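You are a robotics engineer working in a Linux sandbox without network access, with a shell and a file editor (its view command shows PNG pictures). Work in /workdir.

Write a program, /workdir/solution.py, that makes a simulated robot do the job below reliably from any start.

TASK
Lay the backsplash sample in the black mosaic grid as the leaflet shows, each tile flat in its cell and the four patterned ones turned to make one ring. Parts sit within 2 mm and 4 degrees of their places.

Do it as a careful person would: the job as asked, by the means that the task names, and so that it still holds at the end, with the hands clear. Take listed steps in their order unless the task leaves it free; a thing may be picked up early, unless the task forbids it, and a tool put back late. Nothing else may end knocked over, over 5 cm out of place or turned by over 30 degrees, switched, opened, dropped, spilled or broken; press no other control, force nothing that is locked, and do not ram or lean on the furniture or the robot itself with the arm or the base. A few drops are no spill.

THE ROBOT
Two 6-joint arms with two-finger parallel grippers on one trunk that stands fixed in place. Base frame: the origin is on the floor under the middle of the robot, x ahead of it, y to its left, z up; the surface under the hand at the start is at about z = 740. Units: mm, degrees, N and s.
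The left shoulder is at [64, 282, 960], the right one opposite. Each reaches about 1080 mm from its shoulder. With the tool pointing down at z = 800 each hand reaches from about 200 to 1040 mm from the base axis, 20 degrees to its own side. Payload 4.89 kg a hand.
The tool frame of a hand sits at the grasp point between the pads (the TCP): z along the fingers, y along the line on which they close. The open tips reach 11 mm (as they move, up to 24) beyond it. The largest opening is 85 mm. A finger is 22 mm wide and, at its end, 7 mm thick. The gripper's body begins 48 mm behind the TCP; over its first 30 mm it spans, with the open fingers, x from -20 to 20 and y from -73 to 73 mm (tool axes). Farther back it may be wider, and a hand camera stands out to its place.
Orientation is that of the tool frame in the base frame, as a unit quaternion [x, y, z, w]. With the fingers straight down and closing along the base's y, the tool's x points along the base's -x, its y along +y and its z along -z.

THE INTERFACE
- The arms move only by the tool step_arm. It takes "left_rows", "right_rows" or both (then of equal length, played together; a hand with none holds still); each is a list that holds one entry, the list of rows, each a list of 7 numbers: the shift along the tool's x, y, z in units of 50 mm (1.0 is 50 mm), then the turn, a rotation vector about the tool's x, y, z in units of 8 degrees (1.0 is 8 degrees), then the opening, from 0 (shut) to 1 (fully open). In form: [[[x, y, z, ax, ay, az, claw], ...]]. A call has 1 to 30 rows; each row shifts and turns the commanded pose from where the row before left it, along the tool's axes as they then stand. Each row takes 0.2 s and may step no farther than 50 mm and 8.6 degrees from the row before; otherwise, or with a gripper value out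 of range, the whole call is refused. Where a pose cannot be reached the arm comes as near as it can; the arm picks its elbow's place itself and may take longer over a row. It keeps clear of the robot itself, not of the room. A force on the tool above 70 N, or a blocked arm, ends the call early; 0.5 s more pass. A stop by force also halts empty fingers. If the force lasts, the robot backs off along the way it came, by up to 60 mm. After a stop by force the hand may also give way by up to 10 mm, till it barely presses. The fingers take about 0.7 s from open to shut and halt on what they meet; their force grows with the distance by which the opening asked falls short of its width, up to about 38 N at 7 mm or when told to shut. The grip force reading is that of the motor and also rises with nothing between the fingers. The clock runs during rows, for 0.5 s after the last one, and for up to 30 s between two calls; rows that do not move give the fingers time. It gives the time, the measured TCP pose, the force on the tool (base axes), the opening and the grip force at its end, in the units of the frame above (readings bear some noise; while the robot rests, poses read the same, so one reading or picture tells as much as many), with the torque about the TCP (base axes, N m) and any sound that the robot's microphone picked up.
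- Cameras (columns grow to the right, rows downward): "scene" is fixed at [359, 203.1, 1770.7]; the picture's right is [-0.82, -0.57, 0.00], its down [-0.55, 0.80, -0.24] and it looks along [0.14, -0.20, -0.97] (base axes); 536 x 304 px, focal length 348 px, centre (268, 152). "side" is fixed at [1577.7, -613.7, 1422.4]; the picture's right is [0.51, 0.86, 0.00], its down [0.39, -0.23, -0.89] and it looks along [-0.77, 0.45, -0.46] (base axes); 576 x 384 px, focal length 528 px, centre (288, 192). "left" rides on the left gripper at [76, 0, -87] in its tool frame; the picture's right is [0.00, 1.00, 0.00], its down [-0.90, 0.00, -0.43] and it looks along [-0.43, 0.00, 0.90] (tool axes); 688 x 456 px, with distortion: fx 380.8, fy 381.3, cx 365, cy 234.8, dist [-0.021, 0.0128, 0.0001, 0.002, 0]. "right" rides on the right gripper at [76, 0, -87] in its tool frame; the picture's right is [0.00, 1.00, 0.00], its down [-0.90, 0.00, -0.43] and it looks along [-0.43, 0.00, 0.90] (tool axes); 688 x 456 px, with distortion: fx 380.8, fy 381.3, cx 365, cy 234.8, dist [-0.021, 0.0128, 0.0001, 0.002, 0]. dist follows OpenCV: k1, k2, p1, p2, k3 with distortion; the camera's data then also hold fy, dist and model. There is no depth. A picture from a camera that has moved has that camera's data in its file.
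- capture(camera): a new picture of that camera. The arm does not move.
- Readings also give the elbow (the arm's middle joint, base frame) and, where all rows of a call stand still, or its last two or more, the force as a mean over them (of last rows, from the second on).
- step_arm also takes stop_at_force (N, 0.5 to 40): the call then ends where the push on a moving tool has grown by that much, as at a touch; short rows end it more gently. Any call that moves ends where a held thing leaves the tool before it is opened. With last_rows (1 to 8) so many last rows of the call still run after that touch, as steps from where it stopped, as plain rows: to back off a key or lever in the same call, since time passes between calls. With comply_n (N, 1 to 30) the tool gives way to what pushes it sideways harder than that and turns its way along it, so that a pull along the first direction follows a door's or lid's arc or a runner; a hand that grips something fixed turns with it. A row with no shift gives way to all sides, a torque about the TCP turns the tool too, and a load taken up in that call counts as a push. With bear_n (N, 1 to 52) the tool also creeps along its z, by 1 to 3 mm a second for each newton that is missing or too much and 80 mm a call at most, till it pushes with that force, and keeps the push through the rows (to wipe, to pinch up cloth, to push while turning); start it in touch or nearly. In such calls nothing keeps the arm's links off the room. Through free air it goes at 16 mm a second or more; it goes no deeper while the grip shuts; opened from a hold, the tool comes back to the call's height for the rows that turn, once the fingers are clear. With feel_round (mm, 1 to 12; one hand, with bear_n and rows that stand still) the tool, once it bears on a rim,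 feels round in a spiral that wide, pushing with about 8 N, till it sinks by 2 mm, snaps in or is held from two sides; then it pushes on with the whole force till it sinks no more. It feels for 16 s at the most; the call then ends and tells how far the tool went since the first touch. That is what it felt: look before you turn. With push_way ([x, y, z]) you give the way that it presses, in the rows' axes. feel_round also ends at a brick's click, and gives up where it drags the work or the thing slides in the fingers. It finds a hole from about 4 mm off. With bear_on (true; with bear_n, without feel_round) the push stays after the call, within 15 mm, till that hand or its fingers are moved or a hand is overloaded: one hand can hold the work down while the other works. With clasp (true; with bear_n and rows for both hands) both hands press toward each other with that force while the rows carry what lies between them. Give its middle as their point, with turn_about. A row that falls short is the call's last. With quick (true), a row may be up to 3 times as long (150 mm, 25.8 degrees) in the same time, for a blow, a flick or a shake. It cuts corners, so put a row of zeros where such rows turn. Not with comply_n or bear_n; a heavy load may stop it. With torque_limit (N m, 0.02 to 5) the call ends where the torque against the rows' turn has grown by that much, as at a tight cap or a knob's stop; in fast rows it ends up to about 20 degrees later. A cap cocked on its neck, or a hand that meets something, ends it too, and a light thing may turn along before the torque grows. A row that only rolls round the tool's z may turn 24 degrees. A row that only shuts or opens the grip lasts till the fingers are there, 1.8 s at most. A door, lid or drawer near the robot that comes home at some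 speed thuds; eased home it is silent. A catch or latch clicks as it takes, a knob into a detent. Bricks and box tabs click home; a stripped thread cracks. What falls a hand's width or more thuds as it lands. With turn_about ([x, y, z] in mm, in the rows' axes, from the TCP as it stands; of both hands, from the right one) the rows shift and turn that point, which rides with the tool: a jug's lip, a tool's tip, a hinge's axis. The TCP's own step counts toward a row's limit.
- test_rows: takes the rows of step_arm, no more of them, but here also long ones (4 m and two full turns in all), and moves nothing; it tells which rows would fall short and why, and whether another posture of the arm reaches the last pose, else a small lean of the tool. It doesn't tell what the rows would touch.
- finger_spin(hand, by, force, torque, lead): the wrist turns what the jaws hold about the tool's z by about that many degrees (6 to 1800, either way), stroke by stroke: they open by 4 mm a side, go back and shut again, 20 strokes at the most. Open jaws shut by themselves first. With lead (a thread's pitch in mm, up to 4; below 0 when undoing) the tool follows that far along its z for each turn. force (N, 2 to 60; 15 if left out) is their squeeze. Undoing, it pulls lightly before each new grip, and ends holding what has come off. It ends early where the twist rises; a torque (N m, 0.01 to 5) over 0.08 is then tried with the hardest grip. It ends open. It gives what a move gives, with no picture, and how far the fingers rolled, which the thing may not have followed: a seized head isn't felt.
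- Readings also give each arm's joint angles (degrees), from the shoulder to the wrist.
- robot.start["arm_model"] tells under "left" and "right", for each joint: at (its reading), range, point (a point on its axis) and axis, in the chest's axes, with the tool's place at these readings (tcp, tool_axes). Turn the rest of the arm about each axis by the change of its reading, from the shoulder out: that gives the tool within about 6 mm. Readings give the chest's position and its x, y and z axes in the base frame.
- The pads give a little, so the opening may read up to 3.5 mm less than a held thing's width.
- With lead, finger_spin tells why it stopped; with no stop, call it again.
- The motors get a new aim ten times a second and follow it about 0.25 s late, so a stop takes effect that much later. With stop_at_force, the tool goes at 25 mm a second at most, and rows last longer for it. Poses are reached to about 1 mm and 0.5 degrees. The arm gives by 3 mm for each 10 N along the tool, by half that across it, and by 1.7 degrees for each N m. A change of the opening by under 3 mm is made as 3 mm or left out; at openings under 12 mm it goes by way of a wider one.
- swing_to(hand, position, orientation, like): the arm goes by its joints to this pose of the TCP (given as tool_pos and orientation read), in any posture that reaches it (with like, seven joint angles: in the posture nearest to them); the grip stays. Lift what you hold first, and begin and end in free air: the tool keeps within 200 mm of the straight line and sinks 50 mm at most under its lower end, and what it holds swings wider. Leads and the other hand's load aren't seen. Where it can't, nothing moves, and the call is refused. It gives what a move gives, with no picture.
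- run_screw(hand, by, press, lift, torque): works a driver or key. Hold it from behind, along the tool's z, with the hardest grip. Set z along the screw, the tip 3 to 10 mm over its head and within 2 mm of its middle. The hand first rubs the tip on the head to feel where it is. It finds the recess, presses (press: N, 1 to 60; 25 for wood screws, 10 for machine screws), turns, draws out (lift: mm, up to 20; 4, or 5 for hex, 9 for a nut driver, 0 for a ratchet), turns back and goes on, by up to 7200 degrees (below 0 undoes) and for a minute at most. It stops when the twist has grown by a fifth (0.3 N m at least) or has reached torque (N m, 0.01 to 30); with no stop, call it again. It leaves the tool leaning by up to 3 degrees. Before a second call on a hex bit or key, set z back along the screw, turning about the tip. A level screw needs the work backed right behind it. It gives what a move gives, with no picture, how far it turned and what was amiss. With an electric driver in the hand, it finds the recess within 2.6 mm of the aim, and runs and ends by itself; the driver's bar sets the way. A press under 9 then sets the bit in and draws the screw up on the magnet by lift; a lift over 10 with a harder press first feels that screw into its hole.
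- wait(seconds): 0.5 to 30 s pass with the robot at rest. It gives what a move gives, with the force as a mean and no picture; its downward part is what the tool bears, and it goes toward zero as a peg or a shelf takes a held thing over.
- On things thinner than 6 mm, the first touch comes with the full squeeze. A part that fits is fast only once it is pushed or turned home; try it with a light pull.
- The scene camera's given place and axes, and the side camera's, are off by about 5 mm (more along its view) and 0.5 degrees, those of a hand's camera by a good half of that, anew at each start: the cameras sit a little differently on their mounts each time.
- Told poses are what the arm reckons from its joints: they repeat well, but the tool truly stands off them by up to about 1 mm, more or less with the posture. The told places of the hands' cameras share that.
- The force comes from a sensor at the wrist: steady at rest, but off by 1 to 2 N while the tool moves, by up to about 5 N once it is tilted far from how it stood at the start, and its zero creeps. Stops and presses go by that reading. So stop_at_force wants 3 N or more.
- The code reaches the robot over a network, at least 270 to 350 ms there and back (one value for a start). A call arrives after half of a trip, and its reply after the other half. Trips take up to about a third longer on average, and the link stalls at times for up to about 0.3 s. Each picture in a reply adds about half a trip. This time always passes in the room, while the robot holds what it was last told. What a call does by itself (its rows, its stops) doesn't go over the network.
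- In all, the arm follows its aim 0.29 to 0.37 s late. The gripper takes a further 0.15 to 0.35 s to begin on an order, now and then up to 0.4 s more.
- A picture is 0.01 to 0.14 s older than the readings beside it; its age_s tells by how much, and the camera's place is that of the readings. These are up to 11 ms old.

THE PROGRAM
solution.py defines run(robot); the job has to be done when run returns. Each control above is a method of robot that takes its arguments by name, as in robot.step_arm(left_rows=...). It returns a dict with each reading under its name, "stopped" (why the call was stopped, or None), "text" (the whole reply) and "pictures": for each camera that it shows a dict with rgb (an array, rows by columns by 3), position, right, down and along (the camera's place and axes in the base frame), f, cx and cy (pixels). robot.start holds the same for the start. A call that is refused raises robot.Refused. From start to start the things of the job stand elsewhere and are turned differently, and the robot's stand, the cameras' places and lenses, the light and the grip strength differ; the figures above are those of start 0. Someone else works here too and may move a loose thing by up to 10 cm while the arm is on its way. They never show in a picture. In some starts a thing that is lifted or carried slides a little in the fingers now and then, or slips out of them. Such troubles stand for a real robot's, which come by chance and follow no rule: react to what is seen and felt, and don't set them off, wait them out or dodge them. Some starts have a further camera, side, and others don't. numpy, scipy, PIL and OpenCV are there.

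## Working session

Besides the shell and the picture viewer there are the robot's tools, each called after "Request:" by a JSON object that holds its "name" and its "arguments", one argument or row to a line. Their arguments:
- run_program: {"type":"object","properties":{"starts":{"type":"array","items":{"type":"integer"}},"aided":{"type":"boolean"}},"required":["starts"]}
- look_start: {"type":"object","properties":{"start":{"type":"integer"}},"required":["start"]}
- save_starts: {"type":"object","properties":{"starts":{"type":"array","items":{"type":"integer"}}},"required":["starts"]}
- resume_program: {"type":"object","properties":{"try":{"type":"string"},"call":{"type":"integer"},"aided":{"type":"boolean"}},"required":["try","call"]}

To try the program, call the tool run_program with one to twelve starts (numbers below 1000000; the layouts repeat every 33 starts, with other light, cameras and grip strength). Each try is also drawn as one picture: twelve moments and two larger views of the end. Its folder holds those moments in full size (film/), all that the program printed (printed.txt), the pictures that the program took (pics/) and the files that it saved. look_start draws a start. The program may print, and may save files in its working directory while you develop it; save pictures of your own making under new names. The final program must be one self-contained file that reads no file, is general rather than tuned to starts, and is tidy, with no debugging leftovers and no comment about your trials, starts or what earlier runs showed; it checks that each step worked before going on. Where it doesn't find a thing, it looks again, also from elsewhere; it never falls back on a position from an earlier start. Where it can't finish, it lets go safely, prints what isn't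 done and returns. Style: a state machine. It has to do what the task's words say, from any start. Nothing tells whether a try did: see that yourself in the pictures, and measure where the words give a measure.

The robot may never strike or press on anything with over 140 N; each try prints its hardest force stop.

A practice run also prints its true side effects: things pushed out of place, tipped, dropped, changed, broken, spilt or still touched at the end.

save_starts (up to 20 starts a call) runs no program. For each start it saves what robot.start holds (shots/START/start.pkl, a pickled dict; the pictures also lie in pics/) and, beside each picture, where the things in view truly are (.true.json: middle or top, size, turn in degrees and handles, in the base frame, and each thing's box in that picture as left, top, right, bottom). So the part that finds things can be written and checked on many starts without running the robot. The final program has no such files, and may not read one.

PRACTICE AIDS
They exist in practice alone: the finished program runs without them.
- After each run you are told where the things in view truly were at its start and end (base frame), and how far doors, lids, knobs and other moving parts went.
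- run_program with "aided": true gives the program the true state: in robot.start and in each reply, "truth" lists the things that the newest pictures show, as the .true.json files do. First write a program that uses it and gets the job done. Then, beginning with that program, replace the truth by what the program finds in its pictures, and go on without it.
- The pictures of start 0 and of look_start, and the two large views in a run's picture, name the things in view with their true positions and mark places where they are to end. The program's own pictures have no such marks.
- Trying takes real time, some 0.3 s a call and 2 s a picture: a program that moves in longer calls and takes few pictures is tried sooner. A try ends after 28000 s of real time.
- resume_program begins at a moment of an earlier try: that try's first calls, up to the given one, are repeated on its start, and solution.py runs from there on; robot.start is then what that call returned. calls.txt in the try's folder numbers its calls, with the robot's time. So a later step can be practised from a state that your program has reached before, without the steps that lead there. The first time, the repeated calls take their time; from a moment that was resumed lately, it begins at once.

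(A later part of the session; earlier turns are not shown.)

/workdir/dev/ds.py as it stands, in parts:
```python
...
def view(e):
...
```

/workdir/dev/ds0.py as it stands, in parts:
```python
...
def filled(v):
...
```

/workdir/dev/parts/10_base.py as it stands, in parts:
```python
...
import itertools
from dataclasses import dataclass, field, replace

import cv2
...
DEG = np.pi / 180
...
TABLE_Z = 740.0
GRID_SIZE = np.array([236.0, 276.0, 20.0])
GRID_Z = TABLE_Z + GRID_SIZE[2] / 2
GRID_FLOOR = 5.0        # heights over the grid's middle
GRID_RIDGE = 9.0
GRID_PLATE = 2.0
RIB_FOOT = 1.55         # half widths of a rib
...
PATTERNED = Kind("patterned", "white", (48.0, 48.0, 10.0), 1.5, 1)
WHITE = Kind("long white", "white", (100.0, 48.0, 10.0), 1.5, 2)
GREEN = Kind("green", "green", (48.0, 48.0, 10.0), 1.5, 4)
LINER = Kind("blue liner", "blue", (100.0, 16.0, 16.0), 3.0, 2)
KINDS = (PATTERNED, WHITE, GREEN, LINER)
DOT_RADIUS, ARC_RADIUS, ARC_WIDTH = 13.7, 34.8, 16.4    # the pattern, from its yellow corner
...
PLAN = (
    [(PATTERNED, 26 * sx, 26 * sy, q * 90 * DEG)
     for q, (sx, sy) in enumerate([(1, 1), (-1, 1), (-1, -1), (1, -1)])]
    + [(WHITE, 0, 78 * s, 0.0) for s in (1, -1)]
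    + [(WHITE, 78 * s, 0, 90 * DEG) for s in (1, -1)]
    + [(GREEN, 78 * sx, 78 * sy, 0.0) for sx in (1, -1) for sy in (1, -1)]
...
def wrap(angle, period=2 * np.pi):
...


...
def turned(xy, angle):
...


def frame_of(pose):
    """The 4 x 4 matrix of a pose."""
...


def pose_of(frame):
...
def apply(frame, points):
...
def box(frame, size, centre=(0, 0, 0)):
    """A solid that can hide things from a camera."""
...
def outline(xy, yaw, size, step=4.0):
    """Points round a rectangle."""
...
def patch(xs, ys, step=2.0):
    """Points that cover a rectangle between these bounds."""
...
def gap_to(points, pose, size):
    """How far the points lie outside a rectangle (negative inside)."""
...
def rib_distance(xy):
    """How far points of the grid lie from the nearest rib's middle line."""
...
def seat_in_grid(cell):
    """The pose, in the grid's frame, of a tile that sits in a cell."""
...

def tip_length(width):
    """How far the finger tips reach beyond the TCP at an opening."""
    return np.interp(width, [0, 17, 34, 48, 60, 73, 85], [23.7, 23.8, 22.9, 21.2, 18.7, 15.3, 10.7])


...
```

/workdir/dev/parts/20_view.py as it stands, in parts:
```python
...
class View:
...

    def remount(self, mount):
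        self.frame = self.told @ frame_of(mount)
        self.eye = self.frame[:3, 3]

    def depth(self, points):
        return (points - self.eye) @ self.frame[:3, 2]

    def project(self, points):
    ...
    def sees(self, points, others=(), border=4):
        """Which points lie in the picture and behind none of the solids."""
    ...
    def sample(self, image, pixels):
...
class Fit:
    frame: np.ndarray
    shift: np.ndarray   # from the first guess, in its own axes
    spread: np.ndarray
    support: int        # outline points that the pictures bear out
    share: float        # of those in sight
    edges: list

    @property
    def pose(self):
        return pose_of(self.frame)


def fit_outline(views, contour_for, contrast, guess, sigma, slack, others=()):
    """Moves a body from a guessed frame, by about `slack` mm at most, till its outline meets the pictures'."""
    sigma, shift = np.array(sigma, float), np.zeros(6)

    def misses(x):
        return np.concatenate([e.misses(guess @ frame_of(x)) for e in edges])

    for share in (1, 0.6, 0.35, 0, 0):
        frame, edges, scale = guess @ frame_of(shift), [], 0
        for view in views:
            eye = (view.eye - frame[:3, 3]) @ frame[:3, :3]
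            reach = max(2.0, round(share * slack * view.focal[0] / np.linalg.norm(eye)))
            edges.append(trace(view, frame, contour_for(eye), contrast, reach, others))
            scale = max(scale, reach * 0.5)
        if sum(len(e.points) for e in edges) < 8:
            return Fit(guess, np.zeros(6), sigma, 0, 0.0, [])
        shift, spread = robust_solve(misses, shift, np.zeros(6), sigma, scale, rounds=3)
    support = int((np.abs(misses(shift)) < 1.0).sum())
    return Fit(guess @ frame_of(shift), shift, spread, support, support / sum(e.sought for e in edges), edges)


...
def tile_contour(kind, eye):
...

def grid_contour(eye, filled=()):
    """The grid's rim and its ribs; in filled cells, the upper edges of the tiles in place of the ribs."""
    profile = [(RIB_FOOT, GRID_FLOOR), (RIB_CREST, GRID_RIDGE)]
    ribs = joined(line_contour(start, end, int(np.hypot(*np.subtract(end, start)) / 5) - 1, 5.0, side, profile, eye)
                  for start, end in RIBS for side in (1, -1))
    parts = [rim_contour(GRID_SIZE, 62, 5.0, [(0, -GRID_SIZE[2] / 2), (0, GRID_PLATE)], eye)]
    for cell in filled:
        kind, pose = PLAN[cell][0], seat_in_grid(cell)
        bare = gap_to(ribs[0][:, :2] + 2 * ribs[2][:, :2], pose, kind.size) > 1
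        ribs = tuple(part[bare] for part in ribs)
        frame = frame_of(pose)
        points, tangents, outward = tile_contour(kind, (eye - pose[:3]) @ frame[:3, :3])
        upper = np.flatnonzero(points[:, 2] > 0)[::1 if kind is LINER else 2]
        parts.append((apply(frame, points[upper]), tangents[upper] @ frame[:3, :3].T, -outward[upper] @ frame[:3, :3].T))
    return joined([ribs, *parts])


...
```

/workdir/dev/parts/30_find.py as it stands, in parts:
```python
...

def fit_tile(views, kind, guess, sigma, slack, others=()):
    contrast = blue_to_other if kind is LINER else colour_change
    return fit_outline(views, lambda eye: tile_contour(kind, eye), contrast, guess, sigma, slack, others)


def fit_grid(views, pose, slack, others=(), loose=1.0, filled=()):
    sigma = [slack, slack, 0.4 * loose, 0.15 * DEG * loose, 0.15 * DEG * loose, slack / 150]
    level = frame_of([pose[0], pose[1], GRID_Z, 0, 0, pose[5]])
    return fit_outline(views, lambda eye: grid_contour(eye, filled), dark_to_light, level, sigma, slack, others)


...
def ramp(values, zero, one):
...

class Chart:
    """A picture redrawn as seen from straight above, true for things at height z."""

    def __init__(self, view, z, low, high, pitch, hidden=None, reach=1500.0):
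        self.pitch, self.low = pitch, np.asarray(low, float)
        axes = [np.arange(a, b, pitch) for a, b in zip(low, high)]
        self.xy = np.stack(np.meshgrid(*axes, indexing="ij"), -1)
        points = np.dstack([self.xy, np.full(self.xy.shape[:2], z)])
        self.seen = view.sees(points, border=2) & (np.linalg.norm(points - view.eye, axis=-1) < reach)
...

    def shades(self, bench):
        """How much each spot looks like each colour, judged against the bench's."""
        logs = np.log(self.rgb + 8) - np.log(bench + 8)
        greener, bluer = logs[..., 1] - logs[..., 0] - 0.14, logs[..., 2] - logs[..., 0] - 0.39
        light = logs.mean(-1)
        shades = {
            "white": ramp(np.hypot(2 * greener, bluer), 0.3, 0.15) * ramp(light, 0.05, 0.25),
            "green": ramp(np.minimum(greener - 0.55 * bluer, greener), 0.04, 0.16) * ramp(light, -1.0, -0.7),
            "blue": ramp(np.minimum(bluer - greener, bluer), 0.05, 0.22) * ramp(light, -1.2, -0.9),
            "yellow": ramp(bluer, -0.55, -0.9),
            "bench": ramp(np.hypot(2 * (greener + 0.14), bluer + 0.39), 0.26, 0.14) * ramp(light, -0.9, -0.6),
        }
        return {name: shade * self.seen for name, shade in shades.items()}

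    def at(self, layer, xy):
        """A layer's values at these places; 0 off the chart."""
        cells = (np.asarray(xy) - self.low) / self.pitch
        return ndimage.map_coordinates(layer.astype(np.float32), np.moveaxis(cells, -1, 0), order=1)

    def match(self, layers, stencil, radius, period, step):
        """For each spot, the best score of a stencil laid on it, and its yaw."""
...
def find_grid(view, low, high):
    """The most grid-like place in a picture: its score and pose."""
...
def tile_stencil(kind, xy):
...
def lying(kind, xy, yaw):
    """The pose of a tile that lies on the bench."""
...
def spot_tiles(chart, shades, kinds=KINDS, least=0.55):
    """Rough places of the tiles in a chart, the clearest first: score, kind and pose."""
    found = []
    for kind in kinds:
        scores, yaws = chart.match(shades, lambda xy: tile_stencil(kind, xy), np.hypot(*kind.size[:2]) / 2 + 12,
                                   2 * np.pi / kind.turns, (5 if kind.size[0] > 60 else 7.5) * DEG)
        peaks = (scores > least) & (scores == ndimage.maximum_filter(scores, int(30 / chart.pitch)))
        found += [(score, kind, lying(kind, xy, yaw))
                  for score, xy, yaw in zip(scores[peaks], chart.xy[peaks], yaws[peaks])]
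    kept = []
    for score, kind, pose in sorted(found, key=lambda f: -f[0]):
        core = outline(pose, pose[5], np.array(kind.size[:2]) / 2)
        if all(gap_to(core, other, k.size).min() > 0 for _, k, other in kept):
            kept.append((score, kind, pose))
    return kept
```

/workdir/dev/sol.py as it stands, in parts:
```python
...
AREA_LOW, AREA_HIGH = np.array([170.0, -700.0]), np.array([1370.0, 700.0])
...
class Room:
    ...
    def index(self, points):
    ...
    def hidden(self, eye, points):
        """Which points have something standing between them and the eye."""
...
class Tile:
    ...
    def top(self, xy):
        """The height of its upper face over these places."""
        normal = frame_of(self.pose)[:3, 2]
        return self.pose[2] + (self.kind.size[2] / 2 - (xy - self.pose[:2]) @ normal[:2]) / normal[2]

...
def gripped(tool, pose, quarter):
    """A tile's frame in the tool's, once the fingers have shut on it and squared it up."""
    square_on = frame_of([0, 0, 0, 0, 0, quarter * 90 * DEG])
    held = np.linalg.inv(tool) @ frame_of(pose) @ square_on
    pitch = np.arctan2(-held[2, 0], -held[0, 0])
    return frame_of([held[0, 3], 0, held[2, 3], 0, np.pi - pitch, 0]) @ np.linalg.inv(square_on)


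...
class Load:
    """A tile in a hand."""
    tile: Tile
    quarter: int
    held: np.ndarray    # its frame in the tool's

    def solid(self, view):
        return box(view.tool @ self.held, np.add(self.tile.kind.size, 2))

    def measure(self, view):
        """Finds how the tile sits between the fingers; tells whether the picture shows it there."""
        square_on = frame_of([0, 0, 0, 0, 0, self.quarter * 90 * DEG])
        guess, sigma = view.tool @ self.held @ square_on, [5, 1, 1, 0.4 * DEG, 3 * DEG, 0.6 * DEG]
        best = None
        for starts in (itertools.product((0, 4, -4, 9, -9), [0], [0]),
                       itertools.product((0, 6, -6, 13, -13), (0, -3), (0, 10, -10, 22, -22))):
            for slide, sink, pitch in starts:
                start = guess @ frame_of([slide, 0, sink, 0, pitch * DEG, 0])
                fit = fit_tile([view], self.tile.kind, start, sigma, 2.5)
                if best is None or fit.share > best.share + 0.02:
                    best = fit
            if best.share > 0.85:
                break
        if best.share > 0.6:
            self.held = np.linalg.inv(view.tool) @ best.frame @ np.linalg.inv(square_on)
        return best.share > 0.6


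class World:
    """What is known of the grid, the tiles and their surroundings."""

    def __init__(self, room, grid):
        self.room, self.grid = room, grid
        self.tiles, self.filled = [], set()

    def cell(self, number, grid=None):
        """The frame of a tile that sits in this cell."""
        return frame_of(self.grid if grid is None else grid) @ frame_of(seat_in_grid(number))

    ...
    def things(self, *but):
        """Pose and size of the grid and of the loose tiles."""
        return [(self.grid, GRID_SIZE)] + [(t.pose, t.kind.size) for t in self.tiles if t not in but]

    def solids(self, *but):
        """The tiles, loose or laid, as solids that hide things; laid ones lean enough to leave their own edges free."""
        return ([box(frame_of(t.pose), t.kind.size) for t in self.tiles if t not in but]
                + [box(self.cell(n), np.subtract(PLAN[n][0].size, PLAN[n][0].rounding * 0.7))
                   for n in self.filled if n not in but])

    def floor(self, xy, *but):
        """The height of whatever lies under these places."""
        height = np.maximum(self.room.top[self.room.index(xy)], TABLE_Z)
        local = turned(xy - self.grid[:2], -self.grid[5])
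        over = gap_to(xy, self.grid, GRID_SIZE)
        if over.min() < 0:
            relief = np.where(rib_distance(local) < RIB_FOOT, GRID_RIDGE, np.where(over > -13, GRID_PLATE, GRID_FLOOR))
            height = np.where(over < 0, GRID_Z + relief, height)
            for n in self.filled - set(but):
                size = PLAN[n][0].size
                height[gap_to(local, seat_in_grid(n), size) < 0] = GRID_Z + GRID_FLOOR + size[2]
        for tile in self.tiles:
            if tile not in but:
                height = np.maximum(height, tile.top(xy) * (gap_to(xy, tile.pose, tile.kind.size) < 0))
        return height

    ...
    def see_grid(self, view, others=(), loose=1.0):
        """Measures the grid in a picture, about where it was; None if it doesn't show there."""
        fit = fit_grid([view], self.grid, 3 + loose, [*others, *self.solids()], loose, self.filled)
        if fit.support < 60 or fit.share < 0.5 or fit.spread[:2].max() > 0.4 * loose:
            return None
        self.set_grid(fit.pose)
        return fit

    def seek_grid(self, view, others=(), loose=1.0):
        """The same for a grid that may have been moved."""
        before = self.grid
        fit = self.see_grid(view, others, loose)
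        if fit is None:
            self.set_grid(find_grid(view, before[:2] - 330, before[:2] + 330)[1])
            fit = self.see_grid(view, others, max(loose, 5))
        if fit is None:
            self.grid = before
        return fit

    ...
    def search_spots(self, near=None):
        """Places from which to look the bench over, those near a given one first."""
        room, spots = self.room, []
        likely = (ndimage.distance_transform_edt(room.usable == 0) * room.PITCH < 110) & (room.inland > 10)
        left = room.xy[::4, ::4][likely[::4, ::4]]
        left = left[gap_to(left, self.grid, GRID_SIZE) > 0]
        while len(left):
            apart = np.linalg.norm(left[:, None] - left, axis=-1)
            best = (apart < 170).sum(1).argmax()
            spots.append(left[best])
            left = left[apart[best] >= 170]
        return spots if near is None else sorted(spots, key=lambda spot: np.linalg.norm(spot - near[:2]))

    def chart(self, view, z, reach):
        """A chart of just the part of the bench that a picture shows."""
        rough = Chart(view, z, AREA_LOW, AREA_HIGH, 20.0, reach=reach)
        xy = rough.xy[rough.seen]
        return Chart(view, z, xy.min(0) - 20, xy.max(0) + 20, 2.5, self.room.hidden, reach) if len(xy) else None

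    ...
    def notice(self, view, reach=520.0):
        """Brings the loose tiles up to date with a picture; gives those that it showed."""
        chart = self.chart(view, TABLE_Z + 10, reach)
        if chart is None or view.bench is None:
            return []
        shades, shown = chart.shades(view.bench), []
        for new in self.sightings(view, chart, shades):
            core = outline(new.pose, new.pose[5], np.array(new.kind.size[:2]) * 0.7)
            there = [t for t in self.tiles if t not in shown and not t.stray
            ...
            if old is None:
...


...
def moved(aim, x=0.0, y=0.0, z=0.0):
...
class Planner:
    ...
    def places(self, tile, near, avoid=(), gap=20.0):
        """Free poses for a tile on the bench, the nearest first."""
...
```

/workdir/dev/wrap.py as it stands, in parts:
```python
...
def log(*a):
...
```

View /workdir/dev/o.png

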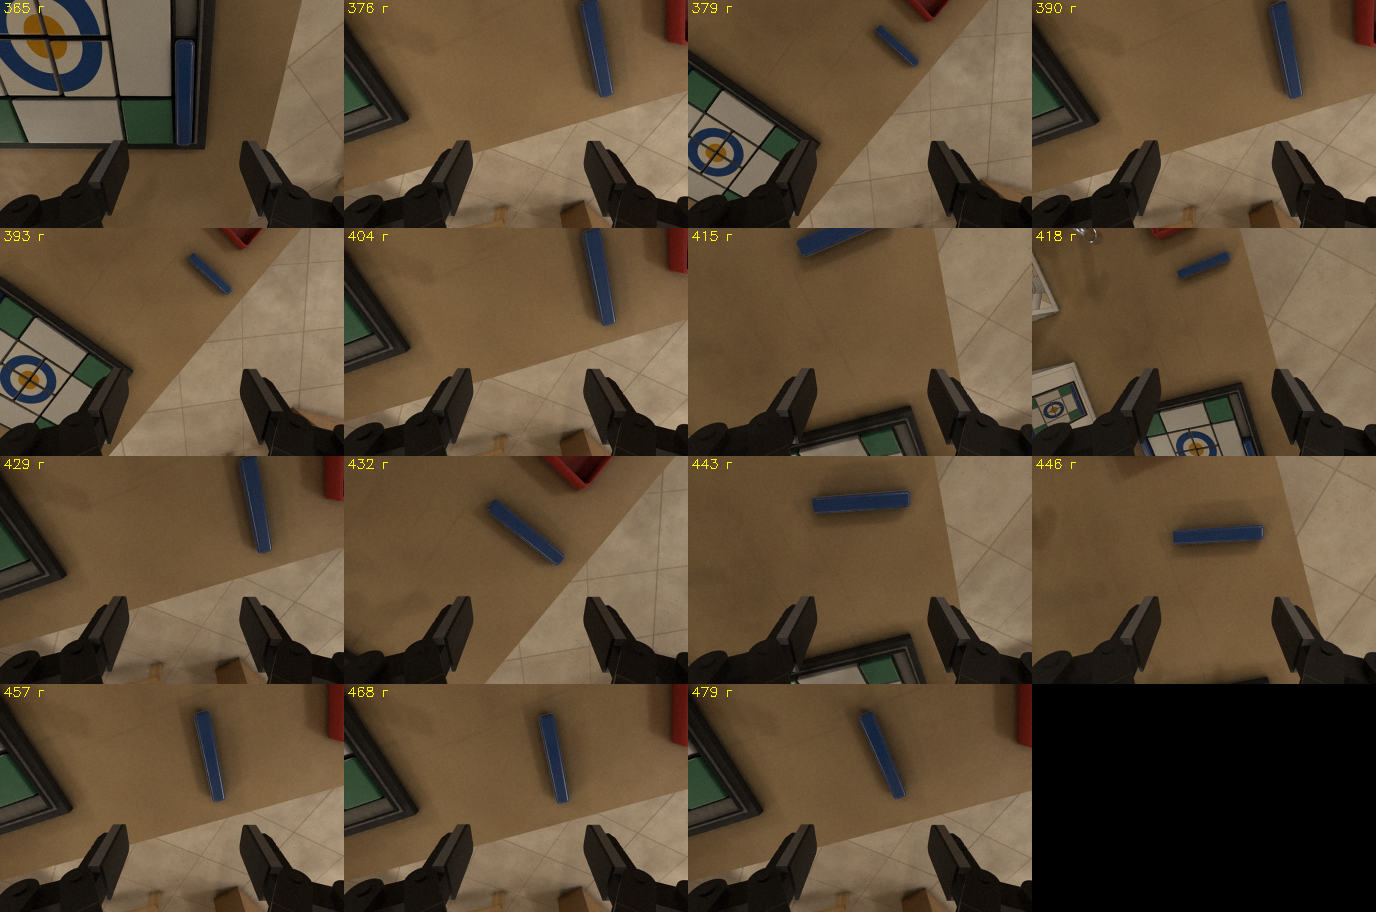

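```bash
cd /workdir/dev
python3 - <<'E'
p='parts/20_view.py'; s=open(p).read()
s=s.replace('''    def remount(self, mount):
        self.frame = self.told @ frame_of(mount)
        self.eye = self.frame[:3, 3]
''','''    def remount(self, mount):
        self.frame = self.told @ frame_of(mount)

    @property
    def eye(self):
        return self.frame[:3, 3]
''')
s=s.replace('''    frame: np.ndarray
    shift: np.ndarray   # from the first guess, in its own axes
    spread''','''    frame: np.ndarray
    spread''')
s=s.replace("return Fit(guess, np.zeros(6), sigma, 0, 0.0, [])","return Fit(guess, sigma, 0, 0.0, [])")
s=s.replace("return Fit(guess @ frame_of(shift), shift, spread,","return Fit(guess @ frame_of(shift), spread,")
open(p,'w').write(s)

p='parts/30_find.py'; s=open(p).read()
s=s.replace('''def fit_tile(views, kind, guess, sigma, slack, others=()):
    contrast = blue_to_other if kind is LINER else colour_change
    return fit_outline(views, lambda eye: tile_contour(kind, eye), contrast, guess, sigma, slack, others)
''','''def colour_ends(kind, inner, outer):
    """An edge only where a tile's own colour gives way to the grid's greys."""
    level = (inner + outer).mean((1, 2))[:, None] / 2 + 10
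    if kind.colour == "white":
        drop = (inner - outer).mean(-1)
        if kind is PATTERNED:
            drop += np.ptp(inner, axis=-1) - np.ptp(outer, axis=-1)
        return drop / level / 0.12
    tint = (-0.5, 1, -0.5) if kind is GREEN else (-0.5, -0.5, 1)
    return (inner - outer) @ tint / level / 0.06 * ramp(outer @ tint / (outer.mean(-1) + 10), 0.45, 0.2)


def fit_tile(views, kind, guess, sigma, slack, others=(), contrast=None):
    contrast = contrast or (blue_to_other if kind is LINER else colour_change)
    return fit_outline(views, partial(tile_contour, kind), contrast, guess, sigma, slack, others)


def best_fit(fits, enough=0.9):
    """The first of the fits that no later one clearly betters."""
    best = None
    for fit in fits:
        if best is None or fit.share > best.share + 0.04:
            best = fit
        if best.share > enough:
            break
    return best
''')
s=s.replace("return fit_outline(views, lambda eye: grid_contour(eye, filled), dark_to_light, level, sigma, slack, others)","return fit_outline(views, partial(grid_contour, filled), dark_to_light, level, sigma, slack, others)")
s=s.replace('''        scores, yaws = chart.match(shades, lambda xy: tile_stencil(kind, xy), np.hypot(*kind.size[:2]) / 2 + 12,''','''        scores, yaws = chart.match(shades, partial(tile_stencil, kind), np.hypot(*kind.size[:2]) / 2 + 12,''')
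open(p,'w').write(s)
p='parts/20_view.py'; s=open(p).read()
s=s.replace("def grid_contour(eye, filled=()):","def grid_contour(filled, eye):")
open(p,'w').write(s)
p='parts/10_base.py'; s=open(p).read()
s=s.replace("from dataclasses import dataclass, field, replace\n","from dataclasses import dataclass, replace\nfrom functools import partial\n")
s=s.replace('''def tip_length(width):''','''def misfit(kind, frame, seat):
    """How far a tile's corners are from those of its seat, whichever way round it may lie there."""
    x, y, _, _, _, yaw = pose_of(np.linalg.inv(seat) @ frame)
    corners = np.array([(1, 1), (1, -1), (-1, 1), (-1, -1)]) * kind.size[:2] / 2
    return np.abs(turned(corners, wrap(yaw, 2 * np.pi / kind.turns)) - corners + (x, y)).max()


def tip_length(width):''')
open(p,'w').write(s)
E
cat > parts/45_world.py <<'E'
SEATED = 2.2    # a tile that looks nearer to its seat than this has dropped in between the ribs


@dataclass(eq=False)
class Tile:
    """A tile that is not yet in its cell; a stray one lies on the grid or on another tile."""
    kind: Kind
    pose: np.ndarray
    doubt: float
    stray: bool = False

    def top(self, xy):
        """The height of its upper face over these places."""
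        normal = frame_of(self.pose)[:3, 2]
        return self.pose[2] + (self.kind.size[2] / 2 - (xy - self.pose[:2]) @ normal[:2]) / normal[2]


def gripped(tool, pose, quarter):
    """A tile's frame in the tool's, once the fingers have shut on it and squared it up."""
    square_on = frame_of([0, 0, 0, 0, 0, quarter * 90 * DEG])
    held = np.linalg.inv(tool) @ frame_of(pose) @ square_on
    pitch = np.arctan2(-held[2, 0], -held[0, 0])
    return frame_of([held[0, 3], 0, held[2, 3], 0, np.pi - pitch, 0]) @ np.linalg.inv(square_on)


@dataclass
class Load:
    """A tile in a hand."""
    tile: Tile
    quarter: int
    held: np.ndarray    # its frame in the tool's
    troubles: int = 0

    def solid(self, view):
        return box(view.tool @ self.held, np.add(self.tile.kind.size, 2))

    def measure(self, view):
        """Finds how the tile sits between the fingers; tells whether the picture shows it there."""
        square_on = frame_of([0, 0, 0, 0, 0, self.quarter * 90 * DEG])
        guess, sigma = view.tool @ self.held @ square_on, [5, 1, 1, 0.4 * DEG, 3 * DEG, 0.6 * DEG]

        def fits(*ranges):
            for slide, sink, pitch in itertools.product(*ranges):
                yield fit_tile([view], self.tile.kind, guess @ frame_of([slide, 0, sink, 0, pitch * DEG, 0]), sigma, 2.5)

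        fit = best_fit(fits((0, 4, -4, 9, -9), [0], [0]), 0.97)
        if fit.share < 0.8:
            slid = best_fit(fits((0, 6, -6, 13, -13), (0, -3), (0, 10, -10, 22, -22)))
            fit = slid if slid.share > fit.share + 0.15 else fit
        if fit.share < (0.45 if self.tile.kind is LINER else 0.6):
            return False
        self.held = np.linalg.inv(view.tool) @ fit.frame @ np.linalg.inv(square_on)
        return True


class World:
    """What is known of the grid, the tiles and their surroundings."""

    def __init__(self, grid):
        self.room, self.grid = None, grid
        self.tiles, self.filled = [], set()
        self.hints = []         # kinds and places of what may be missing tiles
        self.attempts = []      # what has been tried at which place

    def cell(self, number, grid=None):
        """The frame of a tile that sits in this cell."""
        return frame_of(self.grid if grid is None else grid) @ frame_of(seat_in_grid(number))

    def empty(self, kind=None):
        return [n for n, cell in enumerate(PLAN) if n not in self.filled and kind in (None, cell[0])]

    def loose(self, kind):
        return [tile for tile in self.tiles if tile.kind is kind]

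    def missing(self):
        return [kind for kind in KINDS if len(self.loose(kind)) < len(self.empty(kind))]

    def note(self, key, place):
        self.attempts.append((key, place[:2].copy()))

    def tried(self, key, place, within=6.0):
        return any(key == old and np.linalg.norm(place[:2] - xy) < within for old, xy in self.attempts)

    def things(self, *but):
        """Pose and size of the grid and of the loose tiles."""
        return [(self.grid, GRID_SIZE)] + [(t.pose, t.kind.size) for t in self.tiles if t not in but]

    def solids(self, *but):
        """The tiles, loose or laid, as solids that hide things; laid ones lean enough to leave their own edges free."""
        return ([box(frame_of(t.pose), t.kind.size) for t in self.tiles if t not in but]
                + [box(self.cell(n), np.subtract(PLAN[n][0].size, PLAN[n][0].rounding * 0.7))
                   for n in self.filled if n not in but])

    def floor(self, xy, *but):
        """The height of whatever lies under these places."""
        height = np.maximum(self.room.top[self.room.index(xy)], TABLE_Z)
        local = turned(xy - self.grid[:2], -self.grid[5])
        over = gap_to(xy, self.grid, GRID_SIZE)
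        if over.min() < 0:
            relief = np.where(rib_distance(local) < RIB_FOOT, GRID_RIDGE, np.where(over > -13, GRID_PLATE, GRID_FLOOR))
            height = np.where(over < 0, GRID_Z + relief, height)
            for n in self.filled:
                size = PLAN[n][0].size
                height[gap_to(local, seat_in_grid(n), size) < 0] = GRID_Z + GRID_FLOOR + size[2]
        for tile in self.tiles:
            if tile not in but:
                height = np.maximum(height, tile.top(xy) * (gap_to(xy, tile.pose, tile.kind.size) < 0))
        return height

    # -- the grid and what sits in it

    def set_grid(self, pose):
        """Takes a new pose of the grid, which looks the same from either end."""
        self.grid = np.array([pose[0], pose[1], GRID_Z, 0, 0, self.grid[5] + wrap(pose[5] - self.grid[5], np.pi)])

    def grid_in(self, view, loose=1.0):
        """Measures the grid in a picture, about where it was; None if it doesn't show there."""
        fit = fit_grid([view], self.grid, 3 + loose, self.solids(), loose, self.filled)
        return fit if fit.support >= 60 and fit.share >= 0.5 and fit.spread[:2].max() <= 0.4 * loose else None

    def see_grid(self, view, loose=1.0):
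        fit = self.grid_in(view, loose)
        if fit:
            self.set_grid(fit.pose)
        return fit

    def seek_grid(self, view, loose=1.0):
        """The same for a grid that may have been moved."""
        before = self.grid
        fit = self.see_grid(view, loose)
        if fit is None:
            self.set_grid(find_grid(view, before[:2] - 330, before[:2] + 330)[1])
            fit = self.see_grid(view, max(loose, 5))
        if fit is None:
            self.grid = before
        return fit

    def align(self, view):
        """Makes a picture agree with the grid's known place, which takes out the arm's own small error."""
        fit = self.grid_in(view)
        if fit:
            view.frame = frame_of(self.grid) @ np.linalg.inv(fit.frame) @ view.frame

    def sits(self, view, cell):
        """Whether the right tile sits in a cell, the right way round; None if the picture doesn't show the cell."""
        kind, seat = PLAN[cell][0], self.cell(cell)
        if view.sees(apply(seat, np.insert(outline((0, 0), 0, kind.size), 2, kind.size[2] / 2, 1))).mean() < 0.9:
            return None
        starts = sorted(itertools.product((0, 3.5, -3.5, 7, -7), repeat=2), key=np.linalg.norm)
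        fit = best_fit(fit_tile([view], kind, seat @ frame_of([x, y, 0, 0, 0, 0]), [2, 2, 0.5, 0.005, 0.005, 2 * DEG],
                                2.0, self.solids(cell), partial(colour_ends, kind)) for x, y in starts)
        face = np.insert(patch(*[(-0.35 * side, 0.35 * side) for side in kind.size[:2]]), 2, kind.size[2] / 2, 1)
        shades = shades_of(view.sample(view.rgb, view.project(apply(seat, face))[None])[0], view.bench)
        if kind is PATTERNED:
            dot = np.linalg.norm(face[:, :2] + np.array(kind.size[:2]) / 2, axis=1) < DOT_RADIUS - 1
            right_face = shades["yellow"][dot].mean() > 0.3
        else:
            right_face = kind is WHITE or shades[kind.colour].mean() > 0.3
        return bool(right_face and fit.share > 0.55 and misfit(kind, fit.frame, seat) < SEATED)

    def question(self, cell):
        """Takes a cell for empty till a closer look tells more."""
        self.filled.discard(cell)
        self.hints.insert(0, (PLAN[cell][0], self.cell(cell)[:2, 3]))

    # -- the loose tiles

    def search_spots(self, near=None):
        """Places from which to look the bench over, those near a given one first."""
        room, spots = self.room, [self.grid[:2]]
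        likely = (ndimage.distance_transform_edt(room.usable == 0) * room.PITCH < 110) & (room.inland > 10)
        left = room.xy[::4, ::4][likely[::4, ::4]]
        left = left[gap_to(left, self.grid, GRID_SIZE) > 0]
        while len(left):
            apart = np.linalg.norm(left[:, None] - left, axis=-1)
            best = (apart < 170).sum(1).argmax()
            spots.append(left[best])
            left = left[apart[best] >= 170]
        if near is None:
            return spots[1:] + spots[:1]
        return [near[:2], *sorted(spots, key=lambda spot: np.linalg.norm(spot - near[:2]))]

    def chart(self, view, z, reach):
        """A chart of just the part of the bench that a picture shows."""
        rough = Chart(view, z, AREA_LOW, AREA_HIGH, 20.0, reach=reach)
        xy = rough.xy[rough.seen]
        return Chart(view, z, xy.min(0) - 20, xy.max(0) + 20, 2.5, reach=reach) if len(xy) else None

    def in_open(self, view, xy):
        """The share of these places on the bench that nothing tall hides."""
        return 1 - self.room.hidden(view.eye, np.insert(xy, 2, TABLE_Z + 10, 1)).mean()

    def sightings(self, view, chart, shades):
        """The tiles that lie flat on the bench and wholly in the picture."""
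        seen = []
        for score, kind, pose in spot_tiles(chart, shades):
            size = np.array(kind.size[:2])
            edge, rim = outline(pose, pose[5], size + 2), outline(pose, pose[5], size + 22)
            rim = rim[(chart.at(chart.seen, rim) > 0.5) & (gap_to(rim, self.grid, GRID_SIZE) > 0)]
            on_bench = chart.at(shades["bench"], rim).mean() if len(rim) >= 15 else 0
            if (chart.at(chart.seen, edge).mean() < 0.93 or gap_to(edge, self.grid, GRID_SIZE).min() < -8
                    or on_bench < 0.35 or (on_bench < 0.6 and self.in_open(view, edge) < 0.9)):
                continue
            distance = np.linalg.norm(view.eye - pose[:3])
            others = [solid for solid in self.solids() if np.linalg.norm(solid[0][:2, 3] - pose[:2]) > 20]
            fit = fit_tile([view], kind, frame_of(pose), [4, 4, 0.01, 1e-4, 1e-4, 4 * DEG], 4, others)
            if fit.share > 0.5:
                seen.append(Tile(kind, lying(kind, fit.pose, fit.pose[5]), distance / 200))
            elif score > 0.85 and distance > 300:
                seen.append(Tile(kind, pose, 2 + distance / 200))
        return seen

    def notice(self, view, reach=520.0):
        """Brings the loose tiles up to date with a picture; gives those that it showed."""
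        chart = self.chart(view, TABLE_Z + 10, reach)
        if chart is None:
            return []
        shades, shown = chart.shades(view.bench), []
        for new in self.sightings(view, chart, shades):
            core = outline(new.pose, new.pose[5], np.array(new.kind.size[:2]) * 0.7)
            there = [t for t in self.tiles if t not in shown and gap_to(core, t.pose, t.kind.size).min() < 0]
            if any(t.stray for t in there):
                continue
            old = next((t for t in there if t.kind is new.kind), None)
            self.tiles = [t for t in self.tiles if t not in there or t is old]
            if old is None:
                self.tiles.append(new)
            else:
                turn = wrap(new.pose[5] - old.pose[5], 2 * np.pi / old.kind.turns)
                new.pose[5] = old.pose[5] + turn
                off = np.linalg.norm(new.pose[:2] - old.pose[:2]) + 25 * abs(turn)
                if new.doubt < 1.3 * old.doubt or off > 2 * new.doubt + 2:
                    old.pose, old.doubt = new.pose, new.doubt
            shown.append(old or new)
        for tile in [t for t in self.tiles if t not in shown]:
            face = tile.pose[:2] + turned(patch(*[(-0.4 * s, 0.4 * s) for s in tile.kind.size[:2]], 4), tile.pose[5])
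            if chart.at(shades["bench"], face).mean() > 0.6 and self.in_open(view, face) > 0.9:
                self.tiles.remove(tile)
        return shown

    def unexplained(self, charts, views):
        """The colours in some charts, played down where known tiles account for them."""
        each = [chart.shades(view.bench) for chart, view in zip(charts, views)]
        seen = np.maximum(sum(chart.seen for chart in charts), 1).astype(np.float32)
        shades = {name: sum(one[name] for one in each) / seen for name in each[0]}
        known = [(t.kind, t.pose) for t in self.tiles] + [(PLAN[n][0], pose_of(self.cell(n))) for n in self.filled]
        for kind, pose in known:
            for name in ("white", "blue", "yellow") if kind is PATTERNED else (kind.colour,):
                shades[name][gap_to(charts[0].xy, pose, kind.size) < 1] *= 0.35
        return shades

    def gather_hints(self, view):
        """Notes where a picture shows something like a missing tile, however it lies."""
        chart = self.chart(view, GRID_Z + 14, 750)
        for _, kind, pose in spot_tiles(chart, self.unexplained([chart], [view]), self.missing(), 0.4) if chart else ():
            near_bench = self.room.inland[self.room.index(outline(pose, pose[5], kind.size))] > 0
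            if (near_bench.mean() > 0.5 and self.in_open(view, pose[None, :2]) and not self.tried(kind, pose, 25)
                    and all(np.linalg.norm(t.pose[:2] - pose[:2]) > 15 for t in self.loose(kind))):
                self.hints.append((kind, pose[:2]))

    def find_stray(self, views, kind, near):
        """A tile that lies near a place at any height and tilt, from two pictures; None if they show none."""
        guesses = []
        for z in TABLE_Z + kind.size[2] + np.arange(0, 28, 5.4):
            charts = [Chart(view, z, near - 115, near + 115, 2.5) for view in views]
            guesses += [(score, pose + [0, 0, z - TABLE_Z - kind.size[2], 0, 0, 0])
                        for score, _, pose in spot_tiles(charts[0], self.unexplained(charts, views), [kind], 0.35)
                        if np.linalg.norm(pose[:2] - near) < 50]
        tilts = np.array([(0, 0), (1, 0), (-1, 0), (0, 1), (0, -1)]) * 10 * DEG
        fit = best_fit(fit_tile(views, kind, frame_of(pose + [0, 0, 0, *tilt, 0]), [4, 4, 4, 0.15, 0.15, 0.1], 4,
                                [solid for solid in self.solids() if solid[0][2, 3] > pose[2] - 4])
                       for _, pose in sorted(guesses, key=lambda guess: -guess[0])[:3] for tilt in tilts)
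        return Tile(kind, fit.pose, 1.5, True) if fit and fit.share > 0.45 else None

    def see_stray(self, view, tile):
        """Measures a stray tile anew; tells whether the picture shows it."""
        fit = fit_tile([view], tile.kind, frame_of(tile.pose), [2, 2, 0.3, 0.01, 0.01, 2 * DEG], 2.5)
        tile.pose = fit.pose + [0, 0, 0, 0, 0, np.round((tile.pose[5] - fit.pose[5]) / (2 * np.pi)) * 2 * np.pi]
        return fit.share > 0.4


E
python3 - <<'E'
p='/workdir/dev/parts/30_find.py'; s=open(p).read()
old=s[s.index('    def shades(self, bench):'):s.index('    def at(self, layer, xy):')]
s=s.replace(old,'''    def shades(self, bench):
        return {name: shade * self.seen for name, shade in shades_of(self.rgb, bench).items()}

''')
s=s.replace('''class Chart:''','''def shades_of(rgb, bench):
    """How much each spot looks like each colour, judged against the bench's."""
    logs = np.log(rgb + 8) - np.log(bench + 8)
    greener, bluer = logs[..., 1] - logs[..., 0] - 0.14, logs[..., 2] - logs[..., 0] - 0.39
    light = logs.mean(-1)
    return {
        "white": ramp(np.hypot(2 * greener, bluer), 0.3, 0.15) * ramp(light, 0.05, 0.25),
        "green": ramp(np.minimum(greener - 0.55 * bluer, greener), 0.04, 0.16) * ramp(light, -1.0, -0.7),
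        "blue": ramp(np.minimum(bluer - greener, bluer), 0.05, 0.22) * ramp(light, -1.2, -0.9),
        "yellow": ramp(bluer, -0.55, -0.9),
        "bench": ramp(np.hypot(2 * (greener + 0.14), bluer + 0.39), 0.26, 0.14) * ramp(light, -0.9, -0.6),
    }


class Chart:''')
open(p,'w').write(s)
E
cat build.sh
```

```text
#!/bin/bash
cd /workdir/dev; cat parts/[0-9]*.py > sol.py
```

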